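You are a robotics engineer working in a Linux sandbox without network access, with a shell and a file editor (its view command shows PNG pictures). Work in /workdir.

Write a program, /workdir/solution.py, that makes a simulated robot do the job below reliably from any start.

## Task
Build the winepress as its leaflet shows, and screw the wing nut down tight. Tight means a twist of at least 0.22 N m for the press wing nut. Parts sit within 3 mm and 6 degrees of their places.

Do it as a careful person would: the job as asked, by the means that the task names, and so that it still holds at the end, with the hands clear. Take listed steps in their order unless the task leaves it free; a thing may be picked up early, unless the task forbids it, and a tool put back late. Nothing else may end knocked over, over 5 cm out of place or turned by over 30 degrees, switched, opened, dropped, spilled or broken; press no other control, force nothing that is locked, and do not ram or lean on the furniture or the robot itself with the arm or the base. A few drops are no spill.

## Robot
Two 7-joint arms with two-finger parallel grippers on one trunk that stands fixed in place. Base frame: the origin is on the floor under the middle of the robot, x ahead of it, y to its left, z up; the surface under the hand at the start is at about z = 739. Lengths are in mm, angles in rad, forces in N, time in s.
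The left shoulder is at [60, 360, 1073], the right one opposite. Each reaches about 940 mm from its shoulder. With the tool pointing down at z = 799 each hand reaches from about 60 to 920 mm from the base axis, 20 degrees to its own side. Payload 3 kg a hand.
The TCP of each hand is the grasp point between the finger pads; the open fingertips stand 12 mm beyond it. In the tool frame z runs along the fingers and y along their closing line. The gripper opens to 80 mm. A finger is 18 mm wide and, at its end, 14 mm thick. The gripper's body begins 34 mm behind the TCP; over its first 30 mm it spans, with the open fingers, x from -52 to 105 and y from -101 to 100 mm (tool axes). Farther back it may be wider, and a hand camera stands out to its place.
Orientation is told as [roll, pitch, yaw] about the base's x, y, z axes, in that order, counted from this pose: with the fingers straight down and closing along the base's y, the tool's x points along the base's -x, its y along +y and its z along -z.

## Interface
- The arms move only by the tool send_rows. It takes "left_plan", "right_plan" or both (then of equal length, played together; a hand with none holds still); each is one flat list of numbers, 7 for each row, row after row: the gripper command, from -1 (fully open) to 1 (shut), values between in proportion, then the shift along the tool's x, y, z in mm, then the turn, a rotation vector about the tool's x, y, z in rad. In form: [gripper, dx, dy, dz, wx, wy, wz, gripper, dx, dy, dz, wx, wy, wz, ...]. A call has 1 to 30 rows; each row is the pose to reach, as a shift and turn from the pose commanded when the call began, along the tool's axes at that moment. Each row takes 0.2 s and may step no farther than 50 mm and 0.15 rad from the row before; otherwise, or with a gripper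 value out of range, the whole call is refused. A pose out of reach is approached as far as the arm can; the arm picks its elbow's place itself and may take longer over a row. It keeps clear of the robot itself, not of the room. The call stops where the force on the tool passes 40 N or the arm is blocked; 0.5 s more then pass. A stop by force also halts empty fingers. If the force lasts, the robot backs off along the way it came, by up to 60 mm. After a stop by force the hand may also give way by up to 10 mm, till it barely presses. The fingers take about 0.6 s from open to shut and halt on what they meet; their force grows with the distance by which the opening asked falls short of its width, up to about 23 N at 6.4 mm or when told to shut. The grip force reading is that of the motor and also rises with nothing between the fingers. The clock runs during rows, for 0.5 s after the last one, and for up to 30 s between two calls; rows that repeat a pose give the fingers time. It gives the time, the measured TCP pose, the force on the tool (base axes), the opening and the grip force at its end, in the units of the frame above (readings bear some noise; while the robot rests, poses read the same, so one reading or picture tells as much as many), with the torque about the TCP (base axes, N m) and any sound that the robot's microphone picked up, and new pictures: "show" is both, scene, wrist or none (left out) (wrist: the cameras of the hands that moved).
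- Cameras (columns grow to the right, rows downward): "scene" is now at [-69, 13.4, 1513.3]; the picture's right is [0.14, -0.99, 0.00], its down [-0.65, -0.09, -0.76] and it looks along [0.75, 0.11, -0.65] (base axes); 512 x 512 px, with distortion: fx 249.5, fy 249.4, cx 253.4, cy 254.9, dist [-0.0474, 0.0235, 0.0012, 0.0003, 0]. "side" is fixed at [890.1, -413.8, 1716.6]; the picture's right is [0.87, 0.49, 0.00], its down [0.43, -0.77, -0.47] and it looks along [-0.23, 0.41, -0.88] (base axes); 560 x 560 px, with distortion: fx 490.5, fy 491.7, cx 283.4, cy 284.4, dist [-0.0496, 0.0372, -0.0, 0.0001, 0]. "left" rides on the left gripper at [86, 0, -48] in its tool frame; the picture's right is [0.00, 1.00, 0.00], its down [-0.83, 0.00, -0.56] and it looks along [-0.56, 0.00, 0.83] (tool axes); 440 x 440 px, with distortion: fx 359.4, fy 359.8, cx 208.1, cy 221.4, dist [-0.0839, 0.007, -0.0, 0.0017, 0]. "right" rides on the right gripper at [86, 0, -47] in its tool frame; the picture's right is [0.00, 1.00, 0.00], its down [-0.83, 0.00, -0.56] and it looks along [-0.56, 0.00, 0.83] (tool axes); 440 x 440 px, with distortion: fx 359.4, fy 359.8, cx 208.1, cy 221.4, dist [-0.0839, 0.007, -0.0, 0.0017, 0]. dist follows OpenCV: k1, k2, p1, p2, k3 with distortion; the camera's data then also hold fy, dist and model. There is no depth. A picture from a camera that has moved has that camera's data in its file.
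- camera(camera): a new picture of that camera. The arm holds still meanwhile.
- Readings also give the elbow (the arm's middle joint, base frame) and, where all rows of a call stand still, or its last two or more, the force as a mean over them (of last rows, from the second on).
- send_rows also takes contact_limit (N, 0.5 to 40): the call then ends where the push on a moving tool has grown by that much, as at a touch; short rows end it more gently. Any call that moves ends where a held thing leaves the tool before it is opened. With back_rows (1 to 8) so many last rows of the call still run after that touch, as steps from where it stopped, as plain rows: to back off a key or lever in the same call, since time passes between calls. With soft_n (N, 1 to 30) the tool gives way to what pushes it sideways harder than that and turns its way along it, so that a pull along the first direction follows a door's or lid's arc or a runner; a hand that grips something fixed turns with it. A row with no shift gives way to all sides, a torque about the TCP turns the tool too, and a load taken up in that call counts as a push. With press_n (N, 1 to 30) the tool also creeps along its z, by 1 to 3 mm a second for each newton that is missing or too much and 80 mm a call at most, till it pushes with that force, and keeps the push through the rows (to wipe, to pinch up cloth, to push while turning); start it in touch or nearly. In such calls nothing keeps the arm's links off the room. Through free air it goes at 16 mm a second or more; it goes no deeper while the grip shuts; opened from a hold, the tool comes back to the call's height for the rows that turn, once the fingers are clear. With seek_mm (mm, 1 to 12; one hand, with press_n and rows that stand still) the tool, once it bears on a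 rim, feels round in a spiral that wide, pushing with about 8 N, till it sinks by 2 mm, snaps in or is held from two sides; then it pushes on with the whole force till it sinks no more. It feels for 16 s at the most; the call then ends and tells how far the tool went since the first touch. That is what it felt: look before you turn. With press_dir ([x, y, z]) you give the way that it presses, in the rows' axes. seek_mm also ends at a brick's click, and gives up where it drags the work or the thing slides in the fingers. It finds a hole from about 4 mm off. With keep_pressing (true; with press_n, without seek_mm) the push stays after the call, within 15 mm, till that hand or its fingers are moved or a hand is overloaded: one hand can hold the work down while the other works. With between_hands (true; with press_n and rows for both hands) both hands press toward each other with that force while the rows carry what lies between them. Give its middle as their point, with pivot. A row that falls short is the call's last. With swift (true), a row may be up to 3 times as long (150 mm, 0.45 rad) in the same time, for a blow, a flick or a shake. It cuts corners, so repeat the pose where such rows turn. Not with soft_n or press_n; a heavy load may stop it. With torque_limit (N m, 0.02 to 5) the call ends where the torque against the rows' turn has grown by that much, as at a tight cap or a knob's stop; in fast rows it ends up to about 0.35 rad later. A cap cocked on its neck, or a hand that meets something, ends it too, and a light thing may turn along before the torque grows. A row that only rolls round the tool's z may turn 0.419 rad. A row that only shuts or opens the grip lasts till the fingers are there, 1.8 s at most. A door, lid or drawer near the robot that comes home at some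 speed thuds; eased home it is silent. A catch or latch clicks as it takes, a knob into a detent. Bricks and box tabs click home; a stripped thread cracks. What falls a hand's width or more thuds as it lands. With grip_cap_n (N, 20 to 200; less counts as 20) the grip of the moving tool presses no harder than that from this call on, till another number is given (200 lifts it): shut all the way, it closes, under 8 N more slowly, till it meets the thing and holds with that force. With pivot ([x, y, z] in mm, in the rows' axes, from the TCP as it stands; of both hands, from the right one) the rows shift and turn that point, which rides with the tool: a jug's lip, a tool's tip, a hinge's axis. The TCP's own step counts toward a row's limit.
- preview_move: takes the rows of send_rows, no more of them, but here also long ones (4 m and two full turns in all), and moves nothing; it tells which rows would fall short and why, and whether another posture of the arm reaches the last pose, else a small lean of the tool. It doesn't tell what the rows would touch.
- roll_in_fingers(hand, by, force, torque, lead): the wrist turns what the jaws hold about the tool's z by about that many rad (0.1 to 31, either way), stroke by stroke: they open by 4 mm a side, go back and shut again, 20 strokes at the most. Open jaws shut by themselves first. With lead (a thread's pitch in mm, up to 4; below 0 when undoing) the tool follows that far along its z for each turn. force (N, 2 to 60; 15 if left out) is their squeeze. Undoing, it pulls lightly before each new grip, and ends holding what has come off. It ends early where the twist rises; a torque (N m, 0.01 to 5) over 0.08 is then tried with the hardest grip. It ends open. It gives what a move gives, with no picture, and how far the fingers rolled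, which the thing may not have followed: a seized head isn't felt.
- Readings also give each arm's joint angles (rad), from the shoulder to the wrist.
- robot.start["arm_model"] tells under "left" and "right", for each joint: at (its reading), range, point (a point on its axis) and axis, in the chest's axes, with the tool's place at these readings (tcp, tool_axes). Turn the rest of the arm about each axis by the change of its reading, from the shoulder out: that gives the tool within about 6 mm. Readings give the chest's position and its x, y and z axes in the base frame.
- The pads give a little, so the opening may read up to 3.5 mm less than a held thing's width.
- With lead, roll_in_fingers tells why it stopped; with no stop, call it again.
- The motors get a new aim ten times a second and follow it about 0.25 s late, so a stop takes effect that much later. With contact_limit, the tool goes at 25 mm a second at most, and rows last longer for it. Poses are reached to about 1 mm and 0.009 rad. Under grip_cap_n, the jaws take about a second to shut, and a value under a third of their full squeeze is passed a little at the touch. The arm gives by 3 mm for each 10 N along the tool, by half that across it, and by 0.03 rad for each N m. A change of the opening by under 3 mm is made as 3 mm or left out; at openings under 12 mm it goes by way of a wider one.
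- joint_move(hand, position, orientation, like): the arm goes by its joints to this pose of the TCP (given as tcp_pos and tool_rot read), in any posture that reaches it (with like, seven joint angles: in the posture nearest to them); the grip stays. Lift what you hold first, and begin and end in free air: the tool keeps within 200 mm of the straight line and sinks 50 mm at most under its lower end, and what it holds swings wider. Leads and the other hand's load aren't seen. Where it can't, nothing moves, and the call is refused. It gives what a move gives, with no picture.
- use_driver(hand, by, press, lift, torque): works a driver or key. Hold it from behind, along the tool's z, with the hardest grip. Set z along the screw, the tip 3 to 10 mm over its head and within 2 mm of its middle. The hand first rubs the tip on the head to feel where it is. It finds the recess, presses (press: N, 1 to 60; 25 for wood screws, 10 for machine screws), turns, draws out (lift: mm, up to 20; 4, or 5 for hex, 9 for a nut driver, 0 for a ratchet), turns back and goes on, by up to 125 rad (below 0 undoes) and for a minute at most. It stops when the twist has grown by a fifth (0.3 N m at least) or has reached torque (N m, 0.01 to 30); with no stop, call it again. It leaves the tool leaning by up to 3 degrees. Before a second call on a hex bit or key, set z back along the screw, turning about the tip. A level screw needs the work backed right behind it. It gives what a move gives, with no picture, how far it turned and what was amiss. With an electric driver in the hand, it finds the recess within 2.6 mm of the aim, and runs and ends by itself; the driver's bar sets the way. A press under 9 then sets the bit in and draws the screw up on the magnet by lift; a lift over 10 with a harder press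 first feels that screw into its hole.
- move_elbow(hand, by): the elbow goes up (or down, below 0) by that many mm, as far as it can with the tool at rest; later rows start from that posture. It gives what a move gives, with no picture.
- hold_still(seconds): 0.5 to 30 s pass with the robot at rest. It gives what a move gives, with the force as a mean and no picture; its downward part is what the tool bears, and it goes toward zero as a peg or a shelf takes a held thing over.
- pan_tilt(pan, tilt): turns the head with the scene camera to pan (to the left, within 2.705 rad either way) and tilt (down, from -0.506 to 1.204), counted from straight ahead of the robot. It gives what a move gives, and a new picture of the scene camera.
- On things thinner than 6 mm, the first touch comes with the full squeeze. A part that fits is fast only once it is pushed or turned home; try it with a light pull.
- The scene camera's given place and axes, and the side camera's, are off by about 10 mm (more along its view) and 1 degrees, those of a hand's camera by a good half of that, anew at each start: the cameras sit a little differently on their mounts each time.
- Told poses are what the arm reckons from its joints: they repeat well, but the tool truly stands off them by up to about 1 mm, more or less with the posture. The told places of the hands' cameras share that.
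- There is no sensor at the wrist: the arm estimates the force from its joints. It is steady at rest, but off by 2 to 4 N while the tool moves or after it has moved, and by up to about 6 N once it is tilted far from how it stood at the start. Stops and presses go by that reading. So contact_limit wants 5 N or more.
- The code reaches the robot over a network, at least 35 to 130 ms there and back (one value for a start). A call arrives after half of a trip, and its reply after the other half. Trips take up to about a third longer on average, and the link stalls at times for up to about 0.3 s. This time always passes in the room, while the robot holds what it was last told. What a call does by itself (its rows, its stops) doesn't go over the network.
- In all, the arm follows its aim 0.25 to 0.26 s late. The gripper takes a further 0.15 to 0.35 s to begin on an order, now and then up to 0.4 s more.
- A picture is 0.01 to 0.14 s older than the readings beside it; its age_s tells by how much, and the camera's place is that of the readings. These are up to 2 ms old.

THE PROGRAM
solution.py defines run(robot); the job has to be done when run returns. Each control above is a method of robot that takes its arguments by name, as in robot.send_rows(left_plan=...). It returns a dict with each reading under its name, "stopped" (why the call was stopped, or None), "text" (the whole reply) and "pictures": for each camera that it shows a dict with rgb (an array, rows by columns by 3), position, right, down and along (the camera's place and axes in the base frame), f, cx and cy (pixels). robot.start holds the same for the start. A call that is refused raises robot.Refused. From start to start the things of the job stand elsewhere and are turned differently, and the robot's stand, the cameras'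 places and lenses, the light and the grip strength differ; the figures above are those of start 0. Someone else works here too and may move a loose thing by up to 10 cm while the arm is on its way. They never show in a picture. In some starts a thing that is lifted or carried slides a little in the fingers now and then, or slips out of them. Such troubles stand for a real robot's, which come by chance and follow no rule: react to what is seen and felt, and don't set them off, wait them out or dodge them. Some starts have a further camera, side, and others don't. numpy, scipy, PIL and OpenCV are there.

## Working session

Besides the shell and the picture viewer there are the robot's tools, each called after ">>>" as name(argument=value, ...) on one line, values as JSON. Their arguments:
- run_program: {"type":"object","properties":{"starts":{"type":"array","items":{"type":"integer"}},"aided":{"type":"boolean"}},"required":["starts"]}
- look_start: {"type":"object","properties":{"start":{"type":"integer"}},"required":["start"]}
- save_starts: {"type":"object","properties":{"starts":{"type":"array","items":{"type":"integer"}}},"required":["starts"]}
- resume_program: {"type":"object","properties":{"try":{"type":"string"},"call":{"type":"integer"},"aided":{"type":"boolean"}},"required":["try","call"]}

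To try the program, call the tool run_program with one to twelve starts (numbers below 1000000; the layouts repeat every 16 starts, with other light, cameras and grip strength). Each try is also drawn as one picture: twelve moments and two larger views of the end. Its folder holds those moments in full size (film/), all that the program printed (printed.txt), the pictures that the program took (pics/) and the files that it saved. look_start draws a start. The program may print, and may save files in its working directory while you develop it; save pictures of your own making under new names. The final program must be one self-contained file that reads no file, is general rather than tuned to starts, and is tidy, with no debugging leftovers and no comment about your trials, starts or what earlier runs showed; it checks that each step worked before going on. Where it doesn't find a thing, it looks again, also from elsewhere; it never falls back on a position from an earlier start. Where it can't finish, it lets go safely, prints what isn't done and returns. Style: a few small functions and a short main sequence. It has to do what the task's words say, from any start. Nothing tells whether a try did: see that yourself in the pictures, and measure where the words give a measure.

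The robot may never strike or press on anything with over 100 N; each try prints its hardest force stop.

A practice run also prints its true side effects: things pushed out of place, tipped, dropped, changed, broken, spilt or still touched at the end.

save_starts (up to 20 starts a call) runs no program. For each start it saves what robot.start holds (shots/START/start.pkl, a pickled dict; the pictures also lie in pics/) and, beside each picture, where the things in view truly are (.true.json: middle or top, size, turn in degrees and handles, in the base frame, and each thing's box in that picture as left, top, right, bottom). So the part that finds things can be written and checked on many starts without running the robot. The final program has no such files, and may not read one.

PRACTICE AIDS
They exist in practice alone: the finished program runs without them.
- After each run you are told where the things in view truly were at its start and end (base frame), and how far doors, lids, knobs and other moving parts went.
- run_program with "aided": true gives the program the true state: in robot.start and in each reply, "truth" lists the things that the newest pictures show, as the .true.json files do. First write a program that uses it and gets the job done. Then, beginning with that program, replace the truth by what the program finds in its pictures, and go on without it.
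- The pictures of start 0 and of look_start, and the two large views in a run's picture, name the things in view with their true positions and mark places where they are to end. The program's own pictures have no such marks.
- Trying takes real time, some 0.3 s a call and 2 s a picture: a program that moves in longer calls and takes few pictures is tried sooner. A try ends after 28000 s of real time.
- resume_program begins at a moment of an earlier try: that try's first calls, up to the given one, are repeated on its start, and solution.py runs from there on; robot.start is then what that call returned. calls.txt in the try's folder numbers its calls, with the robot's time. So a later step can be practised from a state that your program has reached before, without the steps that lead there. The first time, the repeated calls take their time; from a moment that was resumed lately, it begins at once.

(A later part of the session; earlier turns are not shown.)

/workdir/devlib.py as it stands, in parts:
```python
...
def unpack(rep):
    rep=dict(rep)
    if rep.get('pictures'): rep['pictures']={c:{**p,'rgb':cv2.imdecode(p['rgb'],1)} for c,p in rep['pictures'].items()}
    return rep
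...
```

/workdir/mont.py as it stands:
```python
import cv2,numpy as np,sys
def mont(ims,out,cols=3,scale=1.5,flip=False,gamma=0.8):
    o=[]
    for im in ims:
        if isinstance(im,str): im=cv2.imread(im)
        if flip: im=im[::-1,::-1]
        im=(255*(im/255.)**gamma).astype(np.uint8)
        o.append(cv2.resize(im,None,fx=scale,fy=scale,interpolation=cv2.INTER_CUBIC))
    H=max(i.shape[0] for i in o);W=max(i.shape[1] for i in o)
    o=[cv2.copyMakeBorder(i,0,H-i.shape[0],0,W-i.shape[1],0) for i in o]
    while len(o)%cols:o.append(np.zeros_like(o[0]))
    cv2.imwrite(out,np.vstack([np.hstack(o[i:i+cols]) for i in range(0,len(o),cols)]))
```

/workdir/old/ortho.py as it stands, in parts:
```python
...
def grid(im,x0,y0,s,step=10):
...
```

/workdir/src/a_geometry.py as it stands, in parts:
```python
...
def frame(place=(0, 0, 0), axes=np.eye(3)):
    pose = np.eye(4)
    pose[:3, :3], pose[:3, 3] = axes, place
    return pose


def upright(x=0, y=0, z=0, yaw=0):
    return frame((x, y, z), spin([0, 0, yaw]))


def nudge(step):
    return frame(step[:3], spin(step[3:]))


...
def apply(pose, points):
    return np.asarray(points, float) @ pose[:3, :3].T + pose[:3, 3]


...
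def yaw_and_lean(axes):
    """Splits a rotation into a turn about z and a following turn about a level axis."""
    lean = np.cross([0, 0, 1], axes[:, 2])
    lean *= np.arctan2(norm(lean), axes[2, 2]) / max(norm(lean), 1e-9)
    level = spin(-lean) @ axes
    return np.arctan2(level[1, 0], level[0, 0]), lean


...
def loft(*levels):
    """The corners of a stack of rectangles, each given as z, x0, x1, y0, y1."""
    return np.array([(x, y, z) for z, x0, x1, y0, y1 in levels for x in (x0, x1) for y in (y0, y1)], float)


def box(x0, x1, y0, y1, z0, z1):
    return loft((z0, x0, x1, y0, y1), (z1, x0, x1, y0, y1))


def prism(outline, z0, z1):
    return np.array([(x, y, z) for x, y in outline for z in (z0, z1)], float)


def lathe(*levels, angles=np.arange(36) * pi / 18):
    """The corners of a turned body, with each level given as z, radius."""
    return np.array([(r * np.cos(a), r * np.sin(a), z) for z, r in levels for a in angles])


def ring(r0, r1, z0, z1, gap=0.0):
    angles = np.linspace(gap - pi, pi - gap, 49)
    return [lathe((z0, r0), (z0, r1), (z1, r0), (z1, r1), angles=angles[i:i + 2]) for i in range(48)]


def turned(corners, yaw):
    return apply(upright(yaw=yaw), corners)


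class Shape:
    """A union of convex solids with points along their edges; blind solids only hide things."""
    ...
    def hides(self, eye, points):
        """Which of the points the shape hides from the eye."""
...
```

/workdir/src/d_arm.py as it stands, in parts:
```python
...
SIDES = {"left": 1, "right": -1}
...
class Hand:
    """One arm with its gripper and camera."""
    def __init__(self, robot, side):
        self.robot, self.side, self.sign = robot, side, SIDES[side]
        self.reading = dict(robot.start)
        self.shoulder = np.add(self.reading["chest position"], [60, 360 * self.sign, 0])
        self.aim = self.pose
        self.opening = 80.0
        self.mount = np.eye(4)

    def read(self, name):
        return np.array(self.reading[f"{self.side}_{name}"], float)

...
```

```bash
cd /workdir; cat > src/b_models.py <<'E'
# ------------------------------------------------------------------------------------- the things
# Each shape has its origin at its foot. The press has its spout toward -x and its rib along y.

TABLE = 739.0
FLOOR = 59.0
SOCKET_RADIUS, SOCKET_DEPTH = 68.4, 16.0
SPINDLE_TOP = FLOOR + 121.7
SLOTS = [upright(x, 0, 10) for x in (-100, -50, 0, 50, 100)]


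def press_shape():
    top = FLOOR + SOCKET_DEPTH
    inner = loft((FLOOR, 58.3, 62.89, -9, 9), (top - 3, 58.3, 62.9, -9, 9), (top, 58.3, 61.5, -9, 9))
    outer = loft((FLOOR, 73.9, 79.3, -11, 11), (top - 3, 73.9, 79.3, -11, 11), (top, 75.3, 79.3, -11, 11))
    wedge = np.array([(x, side * (y + more), z) for z, more in ((FLOOR, 1.2), (top - 3, 1.2), (top, 0))
                      for x, y in ((66.6, 2.3), (77.35, 5.7)) for side in (-1, 1)])
    sockets = [turned(solid, (k + shift) * pi / 5)
               for k in range(10) for solid, shift in ((inner, 0), (outer, 0), (wedge, 0.5))]
    spout = [np.array([(x, side * y, FLOOR + z) for y in (13.2, 16.9)
                       for x, z in ((-93, 13), (-93, -4), (-120.6, 3), (-120.6, -7))]) for side in (-1, 1)]
    rib = box(-2, 2, -55.2, 55.2, FLOOR, FLOOR + 5.7)
    spindle = lathe((FLOOR, 6), (SPINDLE_TOP - 4.5, 6), (SPINDLE_TOP, 4.2), angles=np.arange(18) * pi / 9)
    return Shape([*ring(92.9, 97.1, FLOOR - 4, FLOOR + 13, gap=0.15), *sockets, *spout, rib, spindle],
                 blind=[lathe((FLOOR - 4, 94), (FLOOR, 94))])


def notched_bar(y0, y1, z0, top):
    floor = top - 5
    lips = [loft((floor - 1, s * 37.2, s * 42.3, y0, y1), (floor, s * 37.2, s * 42.3, y0, y1),
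                 (top, s * 38.4, s * 42.3, y0, y1)) for s in (-1, 1)]
    tooth = loft((floor - 1, -15.2, 15.2, y0, y1), (floor, -15.2, 15.2, y0, y1), (top, -14.2, 14.2, y0, y1))
    return [box(-42.3, 42.3, y0, y1, z0, floor), tooth, *lips]


def board_solids():
    arc = lathe((0, 56.5), angles=np.linspace(0.044, pi - 0.044, 25))[:, :2]
    outlines = ([*arc[:12], (8, 2.5), (5, 8.2)], [*arc[13:], (-8, 2.5), (-5, 8.2)], [*arc[11:14], (5, 8.2), (-5, 8.2)])
    return notched_bar(15.6, 35.7, 12.8, 34) + [prism(outline, 0, 13.8) for outline in outlines]


def stave_solids():
    return [loft((0, -5, 5, -17, 17), (89, -5, 5, -17, 17), (98, -2, 2, -13, 13)), box(-11, 11, -3, 3, 60, 66)]


def hub(radius, hole, z0, z1):
    """A hub, with a thin disc on it that stands for the mouth of its hole."""
    return [lathe((z0, radius), (z1, radius)), lathe((z1 - 0.5, hole), (z1 + 0.3, hole), angles=np.arange(18) * pi / 9)]


def wings(x0, x1, half_width, z0, z1):
    return [box(s * x0, s * x1, -half_width, half_width, z0, z1) for s in (-1, 1)]


RACK_SOLID = box(-128, 128, -28, 28, 0, 28)
PRESS = press_shape()
RACK = Shape([RACK_SOLID])
FULL_RACK = Shape([RACK_SOLID] + [apply(slot, solid) for slot in SLOTS for solid in stave_solids()])
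LEAFLET = Shape([apply(nudge([0, 0, 0, 0, 0.49, 0]), box(0, 1.5, -210, 210, 0, 297))], pitch=5)
BOARD = Shape(board_solids(), pitch=1.5)
BLOCK = Shape(notched_bar(-10.1, 10.1, 0, 30), pitch=1.5)
STAVE = Shape(stave_solids(), pitch=1.5)
HOOP = Shape(ring(77, 80.4, 0, 16) + wings(79.4, 106, 5.6, 0, 16))
PLATE = Shape([lathe((0, 40.7), (6, 40.7)), *hub(17.5, 6.7, 5, 20.5)], pitch=1.5)
NUT = Shape(hub(15, 6.4, 0, 22) + wings(13, 42, 5.5, 9, 21), pitch=1.5)


def finger_boxes(gap):
    """The fingers in the tool frame, as x0, x1, y0, y1, z0, z1."""
    steps = ((9, 14, -7, 11.5), (10, 20, -15, -7), (11, 26, -35, -15))
    return [(-x, x, *sorted((s * gap / 2, s * (gap / 2 + y))), z0, z1) for s in (-1, 1) for x, y, z0, z1 in steps]


BODY_BOXES = [(-22, 22, -102, 102, -50, -34), (-26, 26, -102, 102, -72, -50), (-32, 32, -102, 102, -110, -72),
              (-54, -22, -17, 17, -82, -38), (66, 107, -17, 17, -84, -43), (22, 70, -9, 9, -100, -58),
              (-52, 52, -52, 52, -260, -104), (-92, 92, -92, 92, -150, -116)]


E
cat > src/c_vision.py <<'E'
# ----------------------------------------------------------------------------------------- seeing

EDGE_NOISE = 1.5
CELL = 2.0


class View:
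    """A picture of a hand camera."""

    def __init__(self, picture, hand):
        axes = np.array([picture["right"], picture["down"], picture["along"]]).T
        self.told = frame(picture["position"], Rotation.from_matrix(axes).as_matrix())
        self.hand, self.tool = hand, hand.pose
        self.focal = np.array([picture["f"], picture.get("fy", picture["f"])])
        self.centre = np.array([picture["cx"], picture["cy"]])
        self.lens = np.array(picture.get("dist", np.zeros(5)), float)
        colour = cv2.GaussianBlur(np.log(picture["rgb"].astype(np.float32) + 12), (0, 0), 0.7)
        grey = colour.mean(2, keepdims=True)
        self.image = np.dstack([grey, 2 * (colour - grey)])
        self.fingers = [box(*b) for b in finger_boxes(hand.gap)]

    @property
    def pose(self):
        return self.told @ self.hand.mount

    def pixels(self, points):
        local = apply(inv(self.pose), points)
        x, y = np.clip(local[..., :2] / np.maximum(local[..., 2:], 1), -1.5, 1.5).T
        k1, k2, p1, p2, k3 = self.lens
        r = x * x + y * y
        scale = 1 + r * (k1 + r * (k2 + r * k3))
        bent = [x * scale + 2 * p1 * x * y + p2 * (r + 2 * x * x), y * scale + p1 * (r + 2 * y * y) + 2 * p2 * x * y]
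        return np.array(bent).T * self.focal + self.centre

    def cover(self, solids, margin=0):
        """The pixels that these convex solids cover."""
        mask = np.zeros(self.image.shape[:2], np.uint8)
        for corners in solids:
            cv2.fillConvexPoly(mask, cv2.convexHull(self.pixels(corners).round().astype(np.int32)), 1)
        return cv2.dilate(mask, np.ones((2 * margin + 1,) * 2))

    def open_pixels(self, hidden=()):
        """1 where neither a finger nor one of the hidden things is in the way."""
        solids = [apply(self.tool, corners) for corners in self.fingers]
        solids += [apply(pose, corners) for shape, pose in hidden for corners in shape.corners]
        mask = 1 - self.cover(solids, margin=3)
        return cv2.erode(mask, np.ones((5, 5)), borderValue=0).astype(np.float32)

    def visible(self, shape, pose, others=()):
        """The indices of the shape's edge points that show as edges in this picture."""
        eye = apply(inv(pose), self.pose[:3, 3])
        sight = eye - shape.points
        sight /= norm(sight, axis=1, keepdims=True)
        face1, face2 = (sight * shape.n1).sum(1), (sight * shape.n2).sum(1)
        facing = np.where(shape.sharp, np.maximum(face1, face2) > 0.12, face1 * face2 < 0)
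        free = sample(self.open_pixels(), self.pixels(apply(pose, shape.points))[None])[0] > 0.5
        seen = np.flatnonzero(facing & free)
        for other, place in [(shape, pose), *others]:
            relative = inv(place) @ pose
            seen = seen[~other.hides(apply(relative, eye), apply(relative, shape.points[seen]))]
        return seen

    def profiles(self, pixels, normals, offsets):
        """The strength of edges across the normals, at these offsets from the pixels."""
        line = pixels[:, None] + offsets[:, None] * normals[:, None]
        across, along = 0.5 * normals[:, None], 1.3 * normals[:, None, ::-1] * [1, -1]
        step = sum(sample(self.image, line + k * along + across) - sample(self.image, line + k * along - across)
                   for k in (-1, 0, 1))
        return norm(step, axis=2) / 3


def sample(image, pixels):
    return cv2.remap(image, pixels.astype(np.float32), None, cv2.INTER_CUBIC)


class Belief:
    """What is known of some unknowns: their mean and covariance."""

    def __init__(self, spread):
        self.mean, self.cov = np.zeros(len(spread)), np.diag(np.square(spread))

    def update(self, view, shape, place, others=()):
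        """Fits the shape, which stands at place(unknowns), to a view. Returns how many of its
        edge points lie on edges of the picture, and how many should."""
        x, cov = self.mean, self.cov
        for reach in (0, 3, 2, 1.5, 1.5):
            if reach in (0, 3):
                seen = view.visible(shape, place(x), others)
            if len(seen) < 20:
                return np.zeros(2)
            pixels, normals, slopes = linearise(view, shape, seen, place, x)
            if not reach:
                x = x + rough_step(view, pixels, normals, slopes, cov)
                continue
            offsets, strengths = nearest_edges(view, pixels, normals, reach)
            step = np.zeros(len(x))
            for _ in range(4):
                weights = strengths / (1 + (4 * (offsets - slopes @ step) / reach) ** 2) / EDGE_NOISE ** 2
                cov = inv(inv(self.cov) + slopes.T @ (weights[:, None] * slopes))
                step = cov @ (slopes.T @ (weights * offsets) + inv(self.cov) @ (self.mean - x))
            x = x + step
        self.mean, self.cov = x, cov
        return np.array([strengths @ (abs(offsets - slopes @ step) < 0.8), len(seen)])


def linearise(view, shape, seen, place, x):
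    """The edge points' pixels and normals, and how each unknown moves them along the normals."""
    points = shape.points[seen]
    pixels = view.pixels(apply(place(x), points))
    tangents = view.pixels(apply(place(x), points + shape.tangents[seen] / 2)) - pixels
    normals = tangents[:, ::-1] * [-1, 1] / (norm(tangents, axis=1, keepdims=True) + 1e-9)
    slopes = [((view.pixels(apply(place(x + 1e-4 * unit), points)) - pixels) * normals).sum(1) / 1e-4
              for unit in np.eye(len(x))]
    return pixels, normals, np.array(slopes).T


def rough_step(view, pixels, normals, slopes, cov):
    """Tries many likely changes of the unknowns; returns the one that puts most points on edges."""
    some = slice(None, None, len(pixels) // 500 + 1)
    slopes, root = slopes[some], np.linalg.cholesky(cov)
    reach = int(np.clip(3 * norm(slopes @ root, axis=1).max(), 4, 60))
    edges = view.profiles(pixels[some], normals[some], np.arange(-reach, reach + 0.1, 0.5))
    edges = np.maximum(edges - cv2.blur(edges, (17, 1)), 0)
    edges /= edges + 0.03
    random, best = np.random.default_rng(0), np.zeros((1, len(cov)))
    for spread in (1.2, 0.5, 0.25, 0.12):
        tries = np.vstack([best, best[random.integers(len(best), size=1500)]
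                           + spread * random.normal(size=(1500, len(cov)))])
        columns = np.clip(2 * (tries @ (slopes @ root).T + reach) + 0.5, 0, 4 * reach).astype(int)
        blurred = cv2.GaussianBlur(edges, (0, 1), max(1, 0.2 * spread * reach))
        merit = blurred[np.arange(len(edges)), columns].mean(1) * np.exp(-0.008 * (tries ** 2).sum(1))
        best = tries[np.argsort(-merit)[:20]]
    return root @ best[0]


def nearest_edges(view, pixels, normals, reach):
    """The offset to the best edge near each pixel, and its clearness from 0 to 1."""
    offsets = np.arange(-reach - 0.5, reach + 0.6, 0.5)
    edges = view.profiles(pixels, normals, offsets)
    before, here, after = edges[:, :-2], edges[:, 1:-1], edges[:, 2:]
    merit = np.sqrt(here) * np.exp(-0.7 * (offsets[1:-1] / reach) ** 2) * ((here >= before) & (here > after))
    best = np.arange(len(pixels)), merit.argmax(1)
    shift = 0.25 * (before - after)[best] / np.minimum((before - 2 * here + after)[best], -1e-6)
    found = merit[best] > 0
    return (offsets[1:-1][best[1]] + shift) * found, np.clip((here[best] - 0.012) / 0.04, 0, 1) * found


def fit(shape, pose, views, spread, others=(), axes=None):
    """The best pose near the given one, and the share of the shape's edges that the views confirm.
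    The spread is that of the shifts and turns in the frame axes, by default a level one at the pose."""
    axes = frame(pose[:3, 3]) if axes is None else axes
    belief = Belief(spread)

    def place(x):
        return axes @ nudge(x) @ inv(axes) @ pose

    hits, points = sum(belief.update(view, shape, place, others) for view in views)
    return place(belief.mean), hits / max(points, 40)


class Search:
    """Maps of the level edges that several views show at each height over a stretch of the table."""

    def __init__(self, views, corner, size, known=()):
        self.views, self.corner = views, np.array(corner, float)
        self.grid = np.moveaxis(np.mgrid[:size[0]:CELL, :size[1]:CELL], 0, 2) + corner
        self.masks = [view.open_pixels(known) for view in views]
        self.levels = {}

    def edge_maps(self, height):
        """For each of 12 directions, how clearly an edge of that direction shows in each cell."""
        if height not in self.levels:
            points = np.dstack([self.grid, np.full(self.grid.shape[:2], TABLE + height)])
            angles = np.arange(12)[:, None, None].astype(np.float32) * pi / 12
            total, count = 0, 0.2
            for view, mask in zip(self.views, self.masks):
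                pixels = view.pixels(points)
                flat, free = sample(view.image, pixels), sample(mask, pixels) > 0.9
                gx, gy = cv2.Sobel(flat, -1, 0, 1, scale=1 / 8), cv2.Sobel(flat, -1, 1, 0, scale=1 / 8)
                cos, sin = (gy * gy - gx * gx).sum(2), -2 * (gx * gy).sum(2)
                size = np.hypot(cos, sin) + 1e-9
                match = np.maximum((cos * np.cos(2 * angles) + sin * np.sin(2 * angles)) / size, 0) ** 2
                total, count = total + match * (free * size / (size + 0.002)), count + free
            self.levels[height] = (total / count).astype(np.float32)
        return self.levels[height]

    def candidates(self, shape, rest, count):
        """The likeliest poses of the shape, lying on the table as rest tells."""
        points, tangents = apply(rest, shape.points), shape.tangents @ rest[:3, :3].T
        upward = np.maximum(shape.n1 @ rest[2, :3], shape.n2 @ rest[2, :3]) > 0.4
        keep = np.flatnonzero(upward & shape.sharp & (abs(tangents[:, 2]) < 0.25) & (points[:, 2] < 120))
        keep = keep[~shape.hides(apply(inv(rest), [0, 0, 1e4]), shape.points[keep])]
        keep = keep[np.random.default_rng(0).permutation(len(keep))[:240]]
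        points, directions = points[keep], np.arctan2(tangents[keep, 1], tangents[keep, 0])
        pad, (rows, columns) = int(norm(points[:, :2], axis=1).max() / CELL) + 2, self.grid.shape[:2]
        heights = (points[:, 2] / 3).round() * 3
        maps = {h: np.pad(self.edge_maps(h), ((0, 0), (pad, pad), (pad, pad))) for h in set(heights)}
        best, best_yaw = np.zeros((2, rows, columns), np.float32)
        for yaw in np.arange(-pi, pi, 1.3 / pad):
            merit = np.zeros((rows, columns), np.float32)
            cells = (turned(points, yaw)[:, :2] / CELL).round().astype(int) + pad
            for (i, j), height, direction in zip(cells, heights, np.round((directions + yaw) * 12 / pi)):
                merit += maps[height][int(direction) % 12, i:i + rows, j:j + columns]
            best_yaw[merit > best] = yaw
            best = np.maximum(best, merit)
        peaks = np.argwhere(best == cv2.dilate(best, np.ones((9, 9))))
        peaks = sorted(map(tuple, peaks), key=lambda cell: -best[cell])[:count]
        return [(upright(*self.grid[cell], TABLE, best_yaw[cell]) @ rest, best[cell] / len(points)) for cell in peaks]


E
cat > devtools.py <<'E'
import pickle,glob,time,json,sys,os
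import numpy as np, cv2
exec(''.join(open(f).read() for f in sorted(glob.glob('/workdir/src/*.py'))))
from devlib import *
from mont import mont
np.set_printoptions(precision=3,suppress=True,linewidth=170)
def load_views(run):
    st,calls,marks=pickle.load(open(f'{run}/rec.pkl','rb'))
    class R: start=unpack(st)
    H={s:Hand(R,s) for s in SIDES}; out=[]
    for i,(name,kw,rep) in enumerate(calls):
        if isinstance(rep,tuple): continue
        rep=unpack(rep)
        for h in H.values(): h.reading.update(rep)
        if name=='camera':
            p=rep['pictures'][kw['camera']]; v=View(p,H[kw['camera']]); v.rgb=p['rgb']; v.call=i+1; out.append(v)
    return H,out
def draw(v,items,scale=2,crop=None,gamma=.7):
    im=cv2.resize((255*(v.rgb[:,:,::-1]/255.)**gamma).astype(np.uint8),None,fx=scale,fy=scale,interpolation=cv2.INTER_CUBIC); pts=[np.zeros((0,2))]
    for s,T in items:
        k=v.visible(s,T,[o for o in items if o[1] is not T])
        uv=(v.pixels(apply(T,s.points[k]))+.5)*scale-.5; pts.append(uv)
        for p in uv: cv2.circle(im,tuple(np.round(p*8).astype(int)),5,(255,255,0),-1,cv2.LINE_AA,3)
    if crop:
        P=np.vstack(pts); c=P.mean(0).astype(int) if len(P) else np.array([0,0]); c=np.clip(c,crop//2,len(im)-crop//2); im=im[c[1]-crop//2:c[1]+crop//2,c[0]-crop//2:c[0]+crop//2]
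    return im[::-1,::-1].copy()
def show(T):
    y,l=yaw_and_lean(T[:3,:3]); return f'[{T[0,3]:.1f} {T[1,3]:.1f} {T[2,3]:.1f} yaw {np.degrees(y):.1f} lean {np.degrees(l[0]):.1f},{np.degrees(l[1]):.1f}]'
def truth(s):
    th={}
    for f in glob.glob(f'/workdir/shots/{s%16}/pics/*.true.json'):
        for t in json.load(open(f))['things']: th[(t['name'],tuple(t['centre']))]=t
    return list(th.values())
E
cat > t1.py <<'E'
from devtools import *
for s in range(20,26):
    H,V=load_views(f'runs/007_start{s}')
    for side,first,vs in(('left',V[1],V[2:7]),('right',V[9],V[9:14])):
        t=time.time()
        c=Search([first],(560,-60),(320,320)).candidates(PRESS,np.eye(4),2)
        P=c[0][0]; print(s,side,show(P),c[0][1],c[1][1],round(time.time()-t,1))
        h=H[side]; b=Belief([4,4,6,.012,.012,.012, 6,6,3,.001,.001,.03]); sc=[]
        t=time.time()
        for v in vs:
            place=lambda x:v.told@inv(nudge(x[:6]))@inv(v.told)@P@nudge(x[6:])
            b.cov[6:9,6:9]+=np.eye(3)*.3**2
            r=b.update(v,PRESS,place); sc.append(r[0]/r[1])
        print('   ',b.mean[:6],show(P@nudge(b.mean[6:])),np.array(sc),np.sqrt(np.diag(b.cov))[[0,1,2,8]],round(time.time()-t,1))
E
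python t1.py
```

```text
20 left [712.0 94.0 739.0 yaw 180.0 lean 0.0,0.0] 0.6413961 0.21628019 0.6
    [ 4.237  3.378  2.993 -0.011  0.007  0.001] [720.3 100.4 739.0 yaw -180.0 lean -0.0,0.0] [0.837 0.852 0.842 0.832 0.838] [0.534 0.592 0.552 0.735] 0.4
20 right [720.0 102.0 739.0 yaw 180.0 lean 0.0,0.0] 0.598882 0.21120314 0.6
    [-3.967 -5.657  2.165 -0.014  0.001  0.005] [720.4 98.4 739.5 yaw 180.0 lean -0.0,0.0] [0.788 0.783 0.811 0.806 0.788] [0.583 0.6   0.556 0.735] 0.4
21 left [720.0 106.0 739.0 yaw -1.0 lean 0.0,0.0] 0.6264318 0.21187536 0.6
    [ 0.184  1.033 -8.075  0.001 -0.008 -0.014] [720.3 100.2 738.3 yaw 0.2 lean -0.0,0.0] [0.724 0.745 0.748 0.743 0.757] [0.632 0.626 0.561 0.746] 0.4
21 right [716.0 92.0 739.0 yaw 179.2 lean 0.0,0.0] 0.57738125 0.22526118 0.6
    [ 2.447  5.615 14.426 -0.002 -0.006 -0.015] [721.4 97.5 739.3 yaw -180.0 lean -0.0,-0.0] [0.865 0.857 0.874 0.882 0.868] [0.485 0.57  0.541 0.719] 0.4
22 left [714.0 102.0 739.0 yaw 0.2 lean 0.0,0.0] 0.6316325 0.2042575 0.6
    [-2.385 10.045  9.736  0.007  0.002  0.004] [719.9 100.3 738.6 yaw 0.3 lean 0.0,0.0] [0.846 0.868 0.848 0.847 0.839] [0.524 0.586 0.55  0.732] 0.4
22 right [716.0 96.0 739.0 yaw 180.0 lean 0.0,0.0] 0.58003783 0.22218646 0.6
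    [ 1.164  1.422 13.321 -0.013  0.004  0.006] [719.3 101.9 740.1 yaw -179.9 lean 0.0,0.0] [0.775 0.813 0.82  0.813 0.795] [0.553 0.591 0.549 0.729] 0.4
23 left [712.0 92.0 739.0 yaw 0.2 lean 0.0,0.0] 0.63542855 0.19889542 0.6
    [ 1.807  7.587  4.986 -0.001  0.013 -0.012] [720.7 99.7 738.6 yaw 0.2 lean -0.1,-0.1] [0.87  0.898 0.879 0.875 0.877] [0.504 0.578 0.547 0.728] 0.4
23 right [722.0 102.0 739.0 yaw -145.2 lean 0.0,0.0] 0.5917844 0.20870967 0.6
    [ 2.587 -1.386  2.578  0.001 -0.008 -0.011] [721.1 100.6 739.1 yaw -143.8 lean -0.0,-0.0] [0.786 0.808 0.823 0.811 0.829] [0.549 0.59  0.554 0.735] 0.4
24 left [712.0 98.0 739.0 yaw 180.0 lean 0.0,0.0] 0.63111854 0.18641886 0.6
    [ 2.178  5.431  5.517 -0.007 -0.002  0.006] [720.0 98.8 738.2 yaw 179.9 lean -0.0,-0.0] [0.801 0.833 0.83  0.79  0.838] [0.556 0.601 0.558 0.74 ] 0.4
24 right [716.0 102.0 739.0 yaw -1.0 lean 0.0,0.0] 0.5791433 0.20096068 0.6
    [-5.37   1.328 -5.591 -0.004  0.001  0.003] [721.1 100.0 739.0 yaw -0.1 lean -0.0,-0.0] [0.845 0.888 0.882 0.878 0.876] [0.55  0.586 0.55  0.728] 0.4
25 left [720.0 104.0 739.0 yaw 0.2 lean 0.0,0.0] 0.657109 0.17981856 0.6
    [-8.823  0.594 -3.303  0.     0.007  0.001] [719.4 98.0 738.5 yaw -0.0 lean -0.1,0.1] [0.86  0.895 0.871 0.875 0.877] [0.529 0.585 0.549 0.727] 0.4
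25 right [734.0 96.0 739.0 yaw 180.0 lean 0.0,0.0] 0.5650499 0.2034409 0.6
    [ 7.2   -5.741  4.972  0.011  0.012  0.008] [719.2 101.2 739.0 yaw 179.4 lean 0.0,0.0] [0.682 0.63  0.694 0.679 0.668] [0.617 0.628 0.57  0.756] 0.4
```

```bash
cd /workdir; cat > t1.py <<'E'
from devtools import *
H,V=load_views('runs/007_start23')
P=upright(720,100,739,0); h=H['left']; h.mount=nudge([1.807,7.587,4.986,-0.001,0.013,-0.012])
ims=[]
for v in (V[4],V[6]):
    T,sc=fit(PRESS,P,[v],[1,1,1,.003,.003,.01]); print(show(T),sc)
    F=Shape(v.fingers); 
    ims.append(draw(v,[(PRESS,T)],2))
mont(ims,'v/a.png',2,.95,gamma=1)
E
python t1.py
```

```text
[720.7 99.4 738.7 yaw 0.2 lean -0.1,-0.1] 0.8720662966098237
[720.6 99.6 738.8 yaw 0.2 lean -0.1,-0.0] 0.8818953334814376
```

View /workdir/v/a.png

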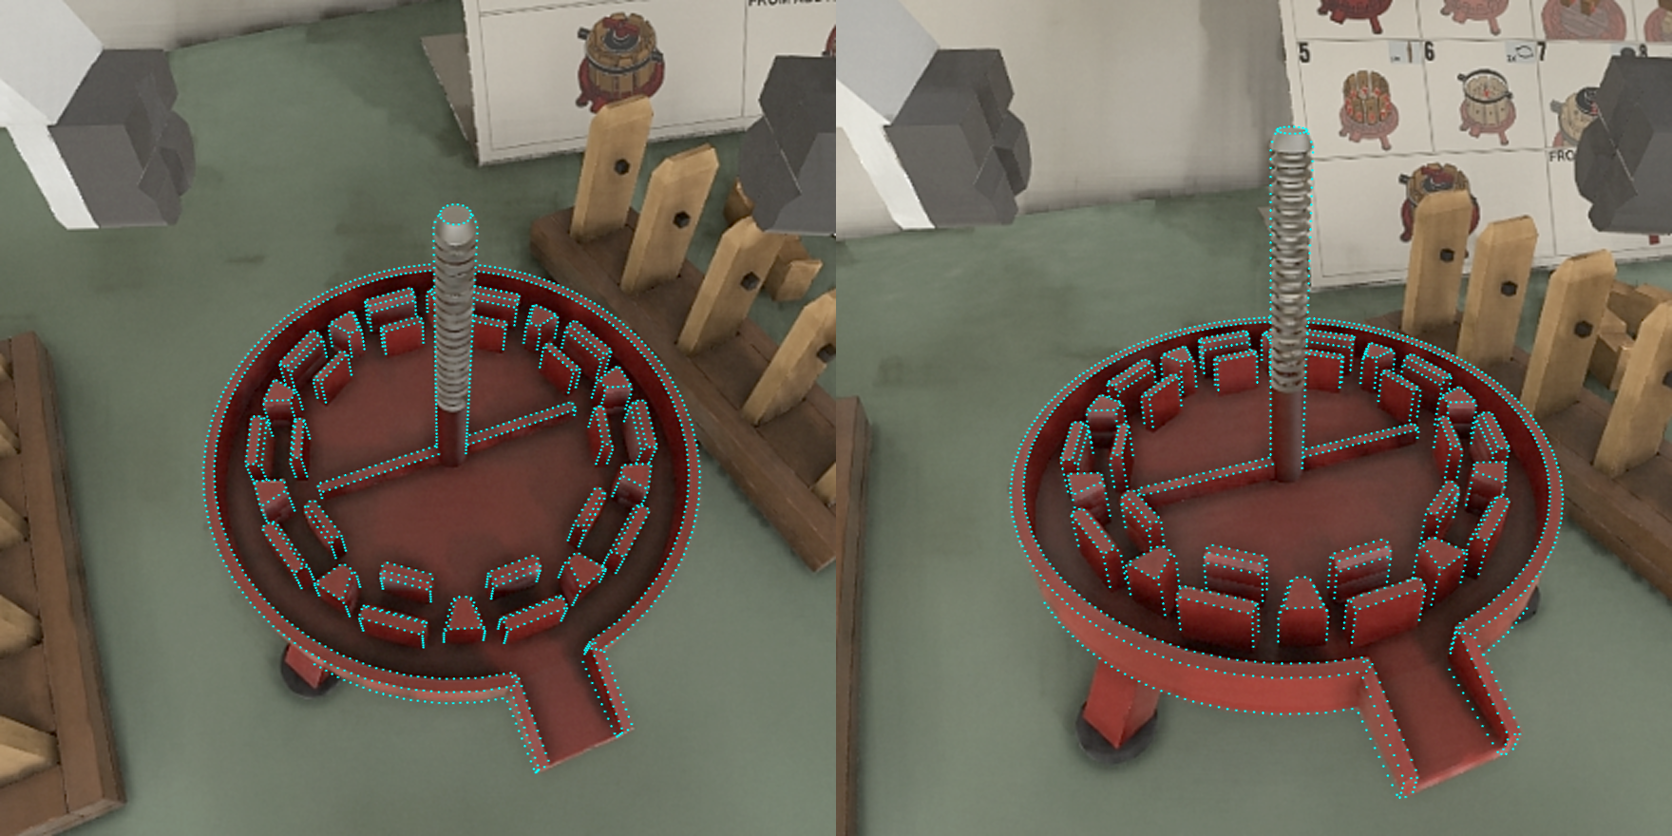

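```bash
cd /workdir; cat > t1.py <<'E'
from devtools import *
SP=Shape([np.array([(x, side * y, FLOOR + z) for y in (13.2, 16.9) for x, z in ((-93, 13), (-93, -4), (-120.6, 3), (-120.6, -7))]) for side in (-1, 1)]+[box(-2, 2, -55.2, 55.2, FLOOR, FLOOR + 5.7)],blind=PRESS.corners[-2:-1])
def prep(s):
    H,V=load_views(f'runs/007_start{s}')
    for side,first,vs in(('left',V[1],V[2:7]),('right',V[9],V[9:14])):
        P=Search([first],(560,-60),(320,320)).candidates(PRESS,np.eye(4),1)[0][0]
        P,_=fit(PRESS,P,[first],[4,4,6,.01,.01,.03])
        sc=[fit(SP,P@upright(yaw=k*pi/5),[first],[.2,.2,.2,.001,.001,.001])[1] for k in range(10)]
        P=P@upright(yaw=np.argmax(sc)*pi/5); P=upright(*P[:2,3],TABLE,yaw_and_lean(P[:3,:3])[0])
        h=H[side]; b=Belief([5,5,7,.012,.012,.012, 7,7,1,.001,.001,.03])
        for v in vs:
            place=lambda x:v.told@inv(nudge(x[:6]))@inv(v.told)@P@nudge(x[6:])
            b.cov[6:9,6:9]+=np.eye(3)*.3**2
            r=b.update(v,PRESS,place)
        h.mount=nudge(b.mean[:6]); h.press=P@nudge(b.mean[6:])
        if __name__=='__main__': print(s,side,np.round(sorted(sc)[-2:],2),show(h.press))
    return H,V
if __name__=='__main__':
  for s in range(20,26):
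    H,V=prep(s); views=[V[0],V[1],V[7],V[8]]; known=[(PRESS,H['left'].press)]; tr=truth(s)
    for name,shape,n in(('leaf',LEAFLET,1),('rack',FULL_RACK,2),('hoop',HOOP,1),('board',BOARD,2),('block',BLOCK,4),('plate',PLATE,1),('nut',NUT,1)):
        t=time.time(); S=Search(views,(470,-520),(530,1140),known); C=S.candidates(shape,np.eye(4),n+2); out=[]
        for T,m in C:
            T,sc=fit(shape,T,views,[2,2,.5,.002,.002,.05],known); out.append((sc,m,T))
        line=' '.join(f'{m:.2f}/{sc:.2f}' for sc,m,T in out)
        out.sort(key=lambda o:-o[0]); err=[]
        for sc,m,T in out[:n]:
            known.append((shape,T))
            c=apply(T,{'board':[0,29.5,0]}.get(name,[0,0,0]))
            d=min((c[:2]-t['centre'][:2] for t in tr),key=norm); err.append(d.round(1) if norm(d)<10 else show(T))
        print('  ',name,line,*err,round(time.time()-t,1))
    if s==22: mont([draw(v,known) for v in views],'v/a.png',2,.9,gamma=1)
E
python t1.py
```

```text
20 left [0.76 0.91] [720.3 100.4 738.9 yaw 0.0 lean -0.0,0.0]
20 right [0.57 0.66] [720.5 98.4 739.2 yaw -0.0 lean -0.0,0.0]
   leaf 0.90/0.26 0.88/0.45 0.88/0.82 [512.2 -90.0 739.0 yaw 180.0 lean 0.0,0.0] 1.8
   rack 0.45/0.39 0.41/0.68 0.39/0.33 0.36/0.27 [0.7 0.9] [ 3.9 -5.9] 3.8
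   hoop 0.53/0.70 0.27/0.29 0.26/0.35 [0.6 0.9] 2.8
   board 0.65/0.85 0.61/0.75 0.43/0.44 0.43/0.43 [ 1.6 -1.3] [ 1.2 -1.6] 2.1
   block 0.61/0.83 0.60/0.88 0.57/0.80 0.53/0.77 0.51/0.50 0.48/0.43 [ 0.1 -1.3] [ 0.7 -1.3] [761.3 -361.7 739.0 yaw 3.9 lean 0.0,0.0] [ 0.8 -1.4] 1.5
   plate 0.59/0.77 0.27/0.36 0.27/0.39 [891.4 392.6 738.6 yaw -34.4 lean -0.0,0.0] 1.9
   nut 0.63/0.68 0.38/0.45 0.37/0.44 [647.9 -376.1 739.0 yaw -148.4 lean -0.0,0.0] 1.2
21 left [0.48 0.72] [720.3 100.2 738.5 yaw 0.2 lean -0.0,0.0]
21 right [0.66 0.79] [721.4 97.6 739.0 yaw 0.0 lean -0.0,-0.0]
   leaf 0.87/0.83 0.87/0.43 0.87/0.39 [512.7 -108.3 739.0 yaw 179.9 lean 0.0,-0.0] 1.8
   rack 0.44/0.54 0.40/0.48 0.39/0.55 0.37/0.36 [0.8 1.6] [2.1 0.4] 3.8
   hoop 0.56/0.69 0.30/0.26 0.23/0.22 [-0.7  1.9] 3.3
   board 0.66/0.56 0.66/0.84 0.46/0.39 0.43/0.36 [ 1.5 -1.9] [1.3 0.8] 2.1
   block 0.65/0.91 0.64/0.91 0.60/0.92 0.53/0.88 0.47/0.27 0.46/0.47 [ 1.  -2.5] [ 0.8 -1.9] [ 1.5 -2.1] [782.9 -345.5 738.5 yaw 23.5 lean -0.0,0.0] 1.4
   plate 0.62/0.56 0.26/0.23 0.18/0.13 [932.9 441.1 738.8 yaw -129.2 lean -0.0,0.0] 1.8
   nut 0.61/0.73 0.34/0.32 0.34/0.35 [665.1 -333.9 738.7 yaw 155.3 lean 0.0,-0.0] 1.1
22 left [0.58 0.76] [719.9 100.3 738.6 yaw 0.3 lean 0.0,0.0]
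22 right [0.62 0.72] [719.3 102.0 739.6 yaw 0.1 lean 0.0,0.0]
   leaf 0.88/0.45 0.88/0.47 0.88/0.37 [512.5 -107.7 738.9 yaw 179.7 lean 0.0,0.0] 1.8
   rack 0.42/0.47 0.38/0.58 0.36/0.45 0.35/0.31 [1.2 0.8] [1.7 2.2] 3.8
   hoop 0.59/0.77 0.26/0.21 0.25/0.20 [-0.4  1.1] 2.7
   board 0.66/0.88 0.65/0.75 0.45/0.36 0.45/0.33 [0.4 1.4] [-0.1  1.9] 1.8
   block 0.66/0.83 0.64/0.84 0.61/0.81 0.59/0.88 0.47/0.28 0.46/0.22 [807.8 -360.4 739.1 yaw 10.5 lean -0.0,0.0] [0.5 1.8] [0.4 2.7] [-0.8  2.3] 1.2
   plate 0.66/0.75 0.27/0.39 0.26/0.20 [935.1 382.4 738.9 yaw -65.0 lean 0.0,0.0] 1.9
   nut 0.61/0.76 0.36/0.37 0.36/0.35 [667.1 -366.8 739.0 yaw -9.5 lean -0.0,0.0] 1.2
23 left [0.49 0.73] [720.7 99.7 738.7 yaw 0.2 lean -0.1,-0.1]
23 right [0.61 0.74] [721.2 100.6 739.0 yaw 0.2 lean -0.0,-0.0]
   leaf 0.87/0.83 0.87/0.80 0.87/0.83 [512.9 -39.9 738.9 yaw -180.0 lean -0.0,0.0] 1.8
   rack 0.43/0.71 0.37/0.63 0.37/0.64 0.35/0.60 [1.2 0.5] [1.5 0.4] 4.1
   hoop 0.58/0.70 0.24/0.23 0.23/0.17 [ 1.1 -0.7] 3.5
   board 0.67/0.88 0.64/0.83 0.43/0.31 0.43/0.36 [2.8 0.7] [1.6 1. ] 2.3
   block 0.66/0.87 0.61/0.86 0.61/0.91 0.56/0.82 0.44/0.48 0.43/0.42 [1.5 1. ] [1.6 1.1] [1.3 0.6] [742.1 -361.0 738.8 yaw -153.5 lean 0.0,0.0] 1.3
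   plate 0.68/0.78 0.32/0.41 0.29/0.40 [868.6 438.4 738.5 yaw 63.7 lean -0.0,0.0] 2.1
   nut 0.64/0.75 0.36/0.41 0.36/0.41 [601.8 -348.4 738.9 yaw -160.5 lean 0.0,-0.0] 1.2
24 left [0.56 0.79] [719.9 98.8 738.5 yaw -0.1 lean -0.0,-0.0]
24 right [0.64 0.73] [721.1 99.9 739.1 yaw -0.1 lean -0.0,-0.0]
   leaf 0.89/0.85 0.88/0.83 0.88/0.80 [512.5 -123.6 739.0 yaw 180.0 lean 0.0,-0.0] 1.6
   rack 0.45/0.44 0.40/0.65 0.38/0.40 0.37/0.40 [0.8 0.3] [0.8 1. ] 3.4
   hoop 0.55/0.60 0.32/0.28 0.27/0.26 [ 1.4 -0.7] 2.6
   board 0.66/0.87 0.64/0.79 0.44/0.45 0.42/0.36 [1.7 0.4] [ 1.5 -0.3] 1.9
   block 0.64/0.90 0.62/0.91 0.60/0.83 0.60/0.89 0.50/0.43 0.46/0.43 [797.9 -326.0 738.2 yaw 173.0 lean -0.0,0.0] [ 1.7 -0.3] [ 1.1 -0.9] [ 1.1 -0.8] 1.2
   plate 0.65/0.81 0.28/0.23 0.26/0.49 [864.9 456.9 738.9 yaw 50.2 lean -0.0,0.0] 1.5
   nut 0.66/0.61 0.35/0.39 0.35/0.37 [654.6 -323.1 738.7 yaw -32.5 lean -0.0,0.0] 1.0
25 left [0.52 0.73] [719.3 97.9 738.6 yaw 0.0 lean -0.1,0.1]
25 right [0.55 0.59] [719.2 101.2 738.8 yaw -0.6 lean 0.0,0.0]
   leaf 0.87/0.54 0.87/0.64 0.87/0.66 [511.8 175.7 739.0 yaw 179.9 lean -0.0,-0.0] 1.8
   rack 0.45/0.30 0.40/0.69 0.37/0.29 0.36/0.34 [ 0.7 -1.4] [-0.9  0. ] 3.8
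   hoop 0.57/0.71 0.26/0.20 0.26/0.20 [ 0.4 -2.4] 3.3
   board 0.58/0.53 0.55/0.50 0.42/0.36 0.41/0.27 [ 0.4 -0. ] [ 0.6 -0.9] 2.1
   block 0.61/0.65 0.58/0.57 0.57/0.68 0.54/0.62 0.41/0.33 0.41/0.32 [-0.8 -1.5] [-1.2 -1.4] [868.6 -346.6 738.9 yaw -169.9 lean -0.0,0.0] [ 0.9 -0.9] 1.4
   plate 0.67/0.75 0.23/0.34 0.22/0.30 [844.5 428.2 738.6 yaw -98.7 lean -0.0,0.0] 2.0
   nut 0.59/0.68 0.35/0.35 0.33/0.30 [752.9 -382.4 739.0 yaw -161.6 lean -0.0,-0.0] 1.1
```

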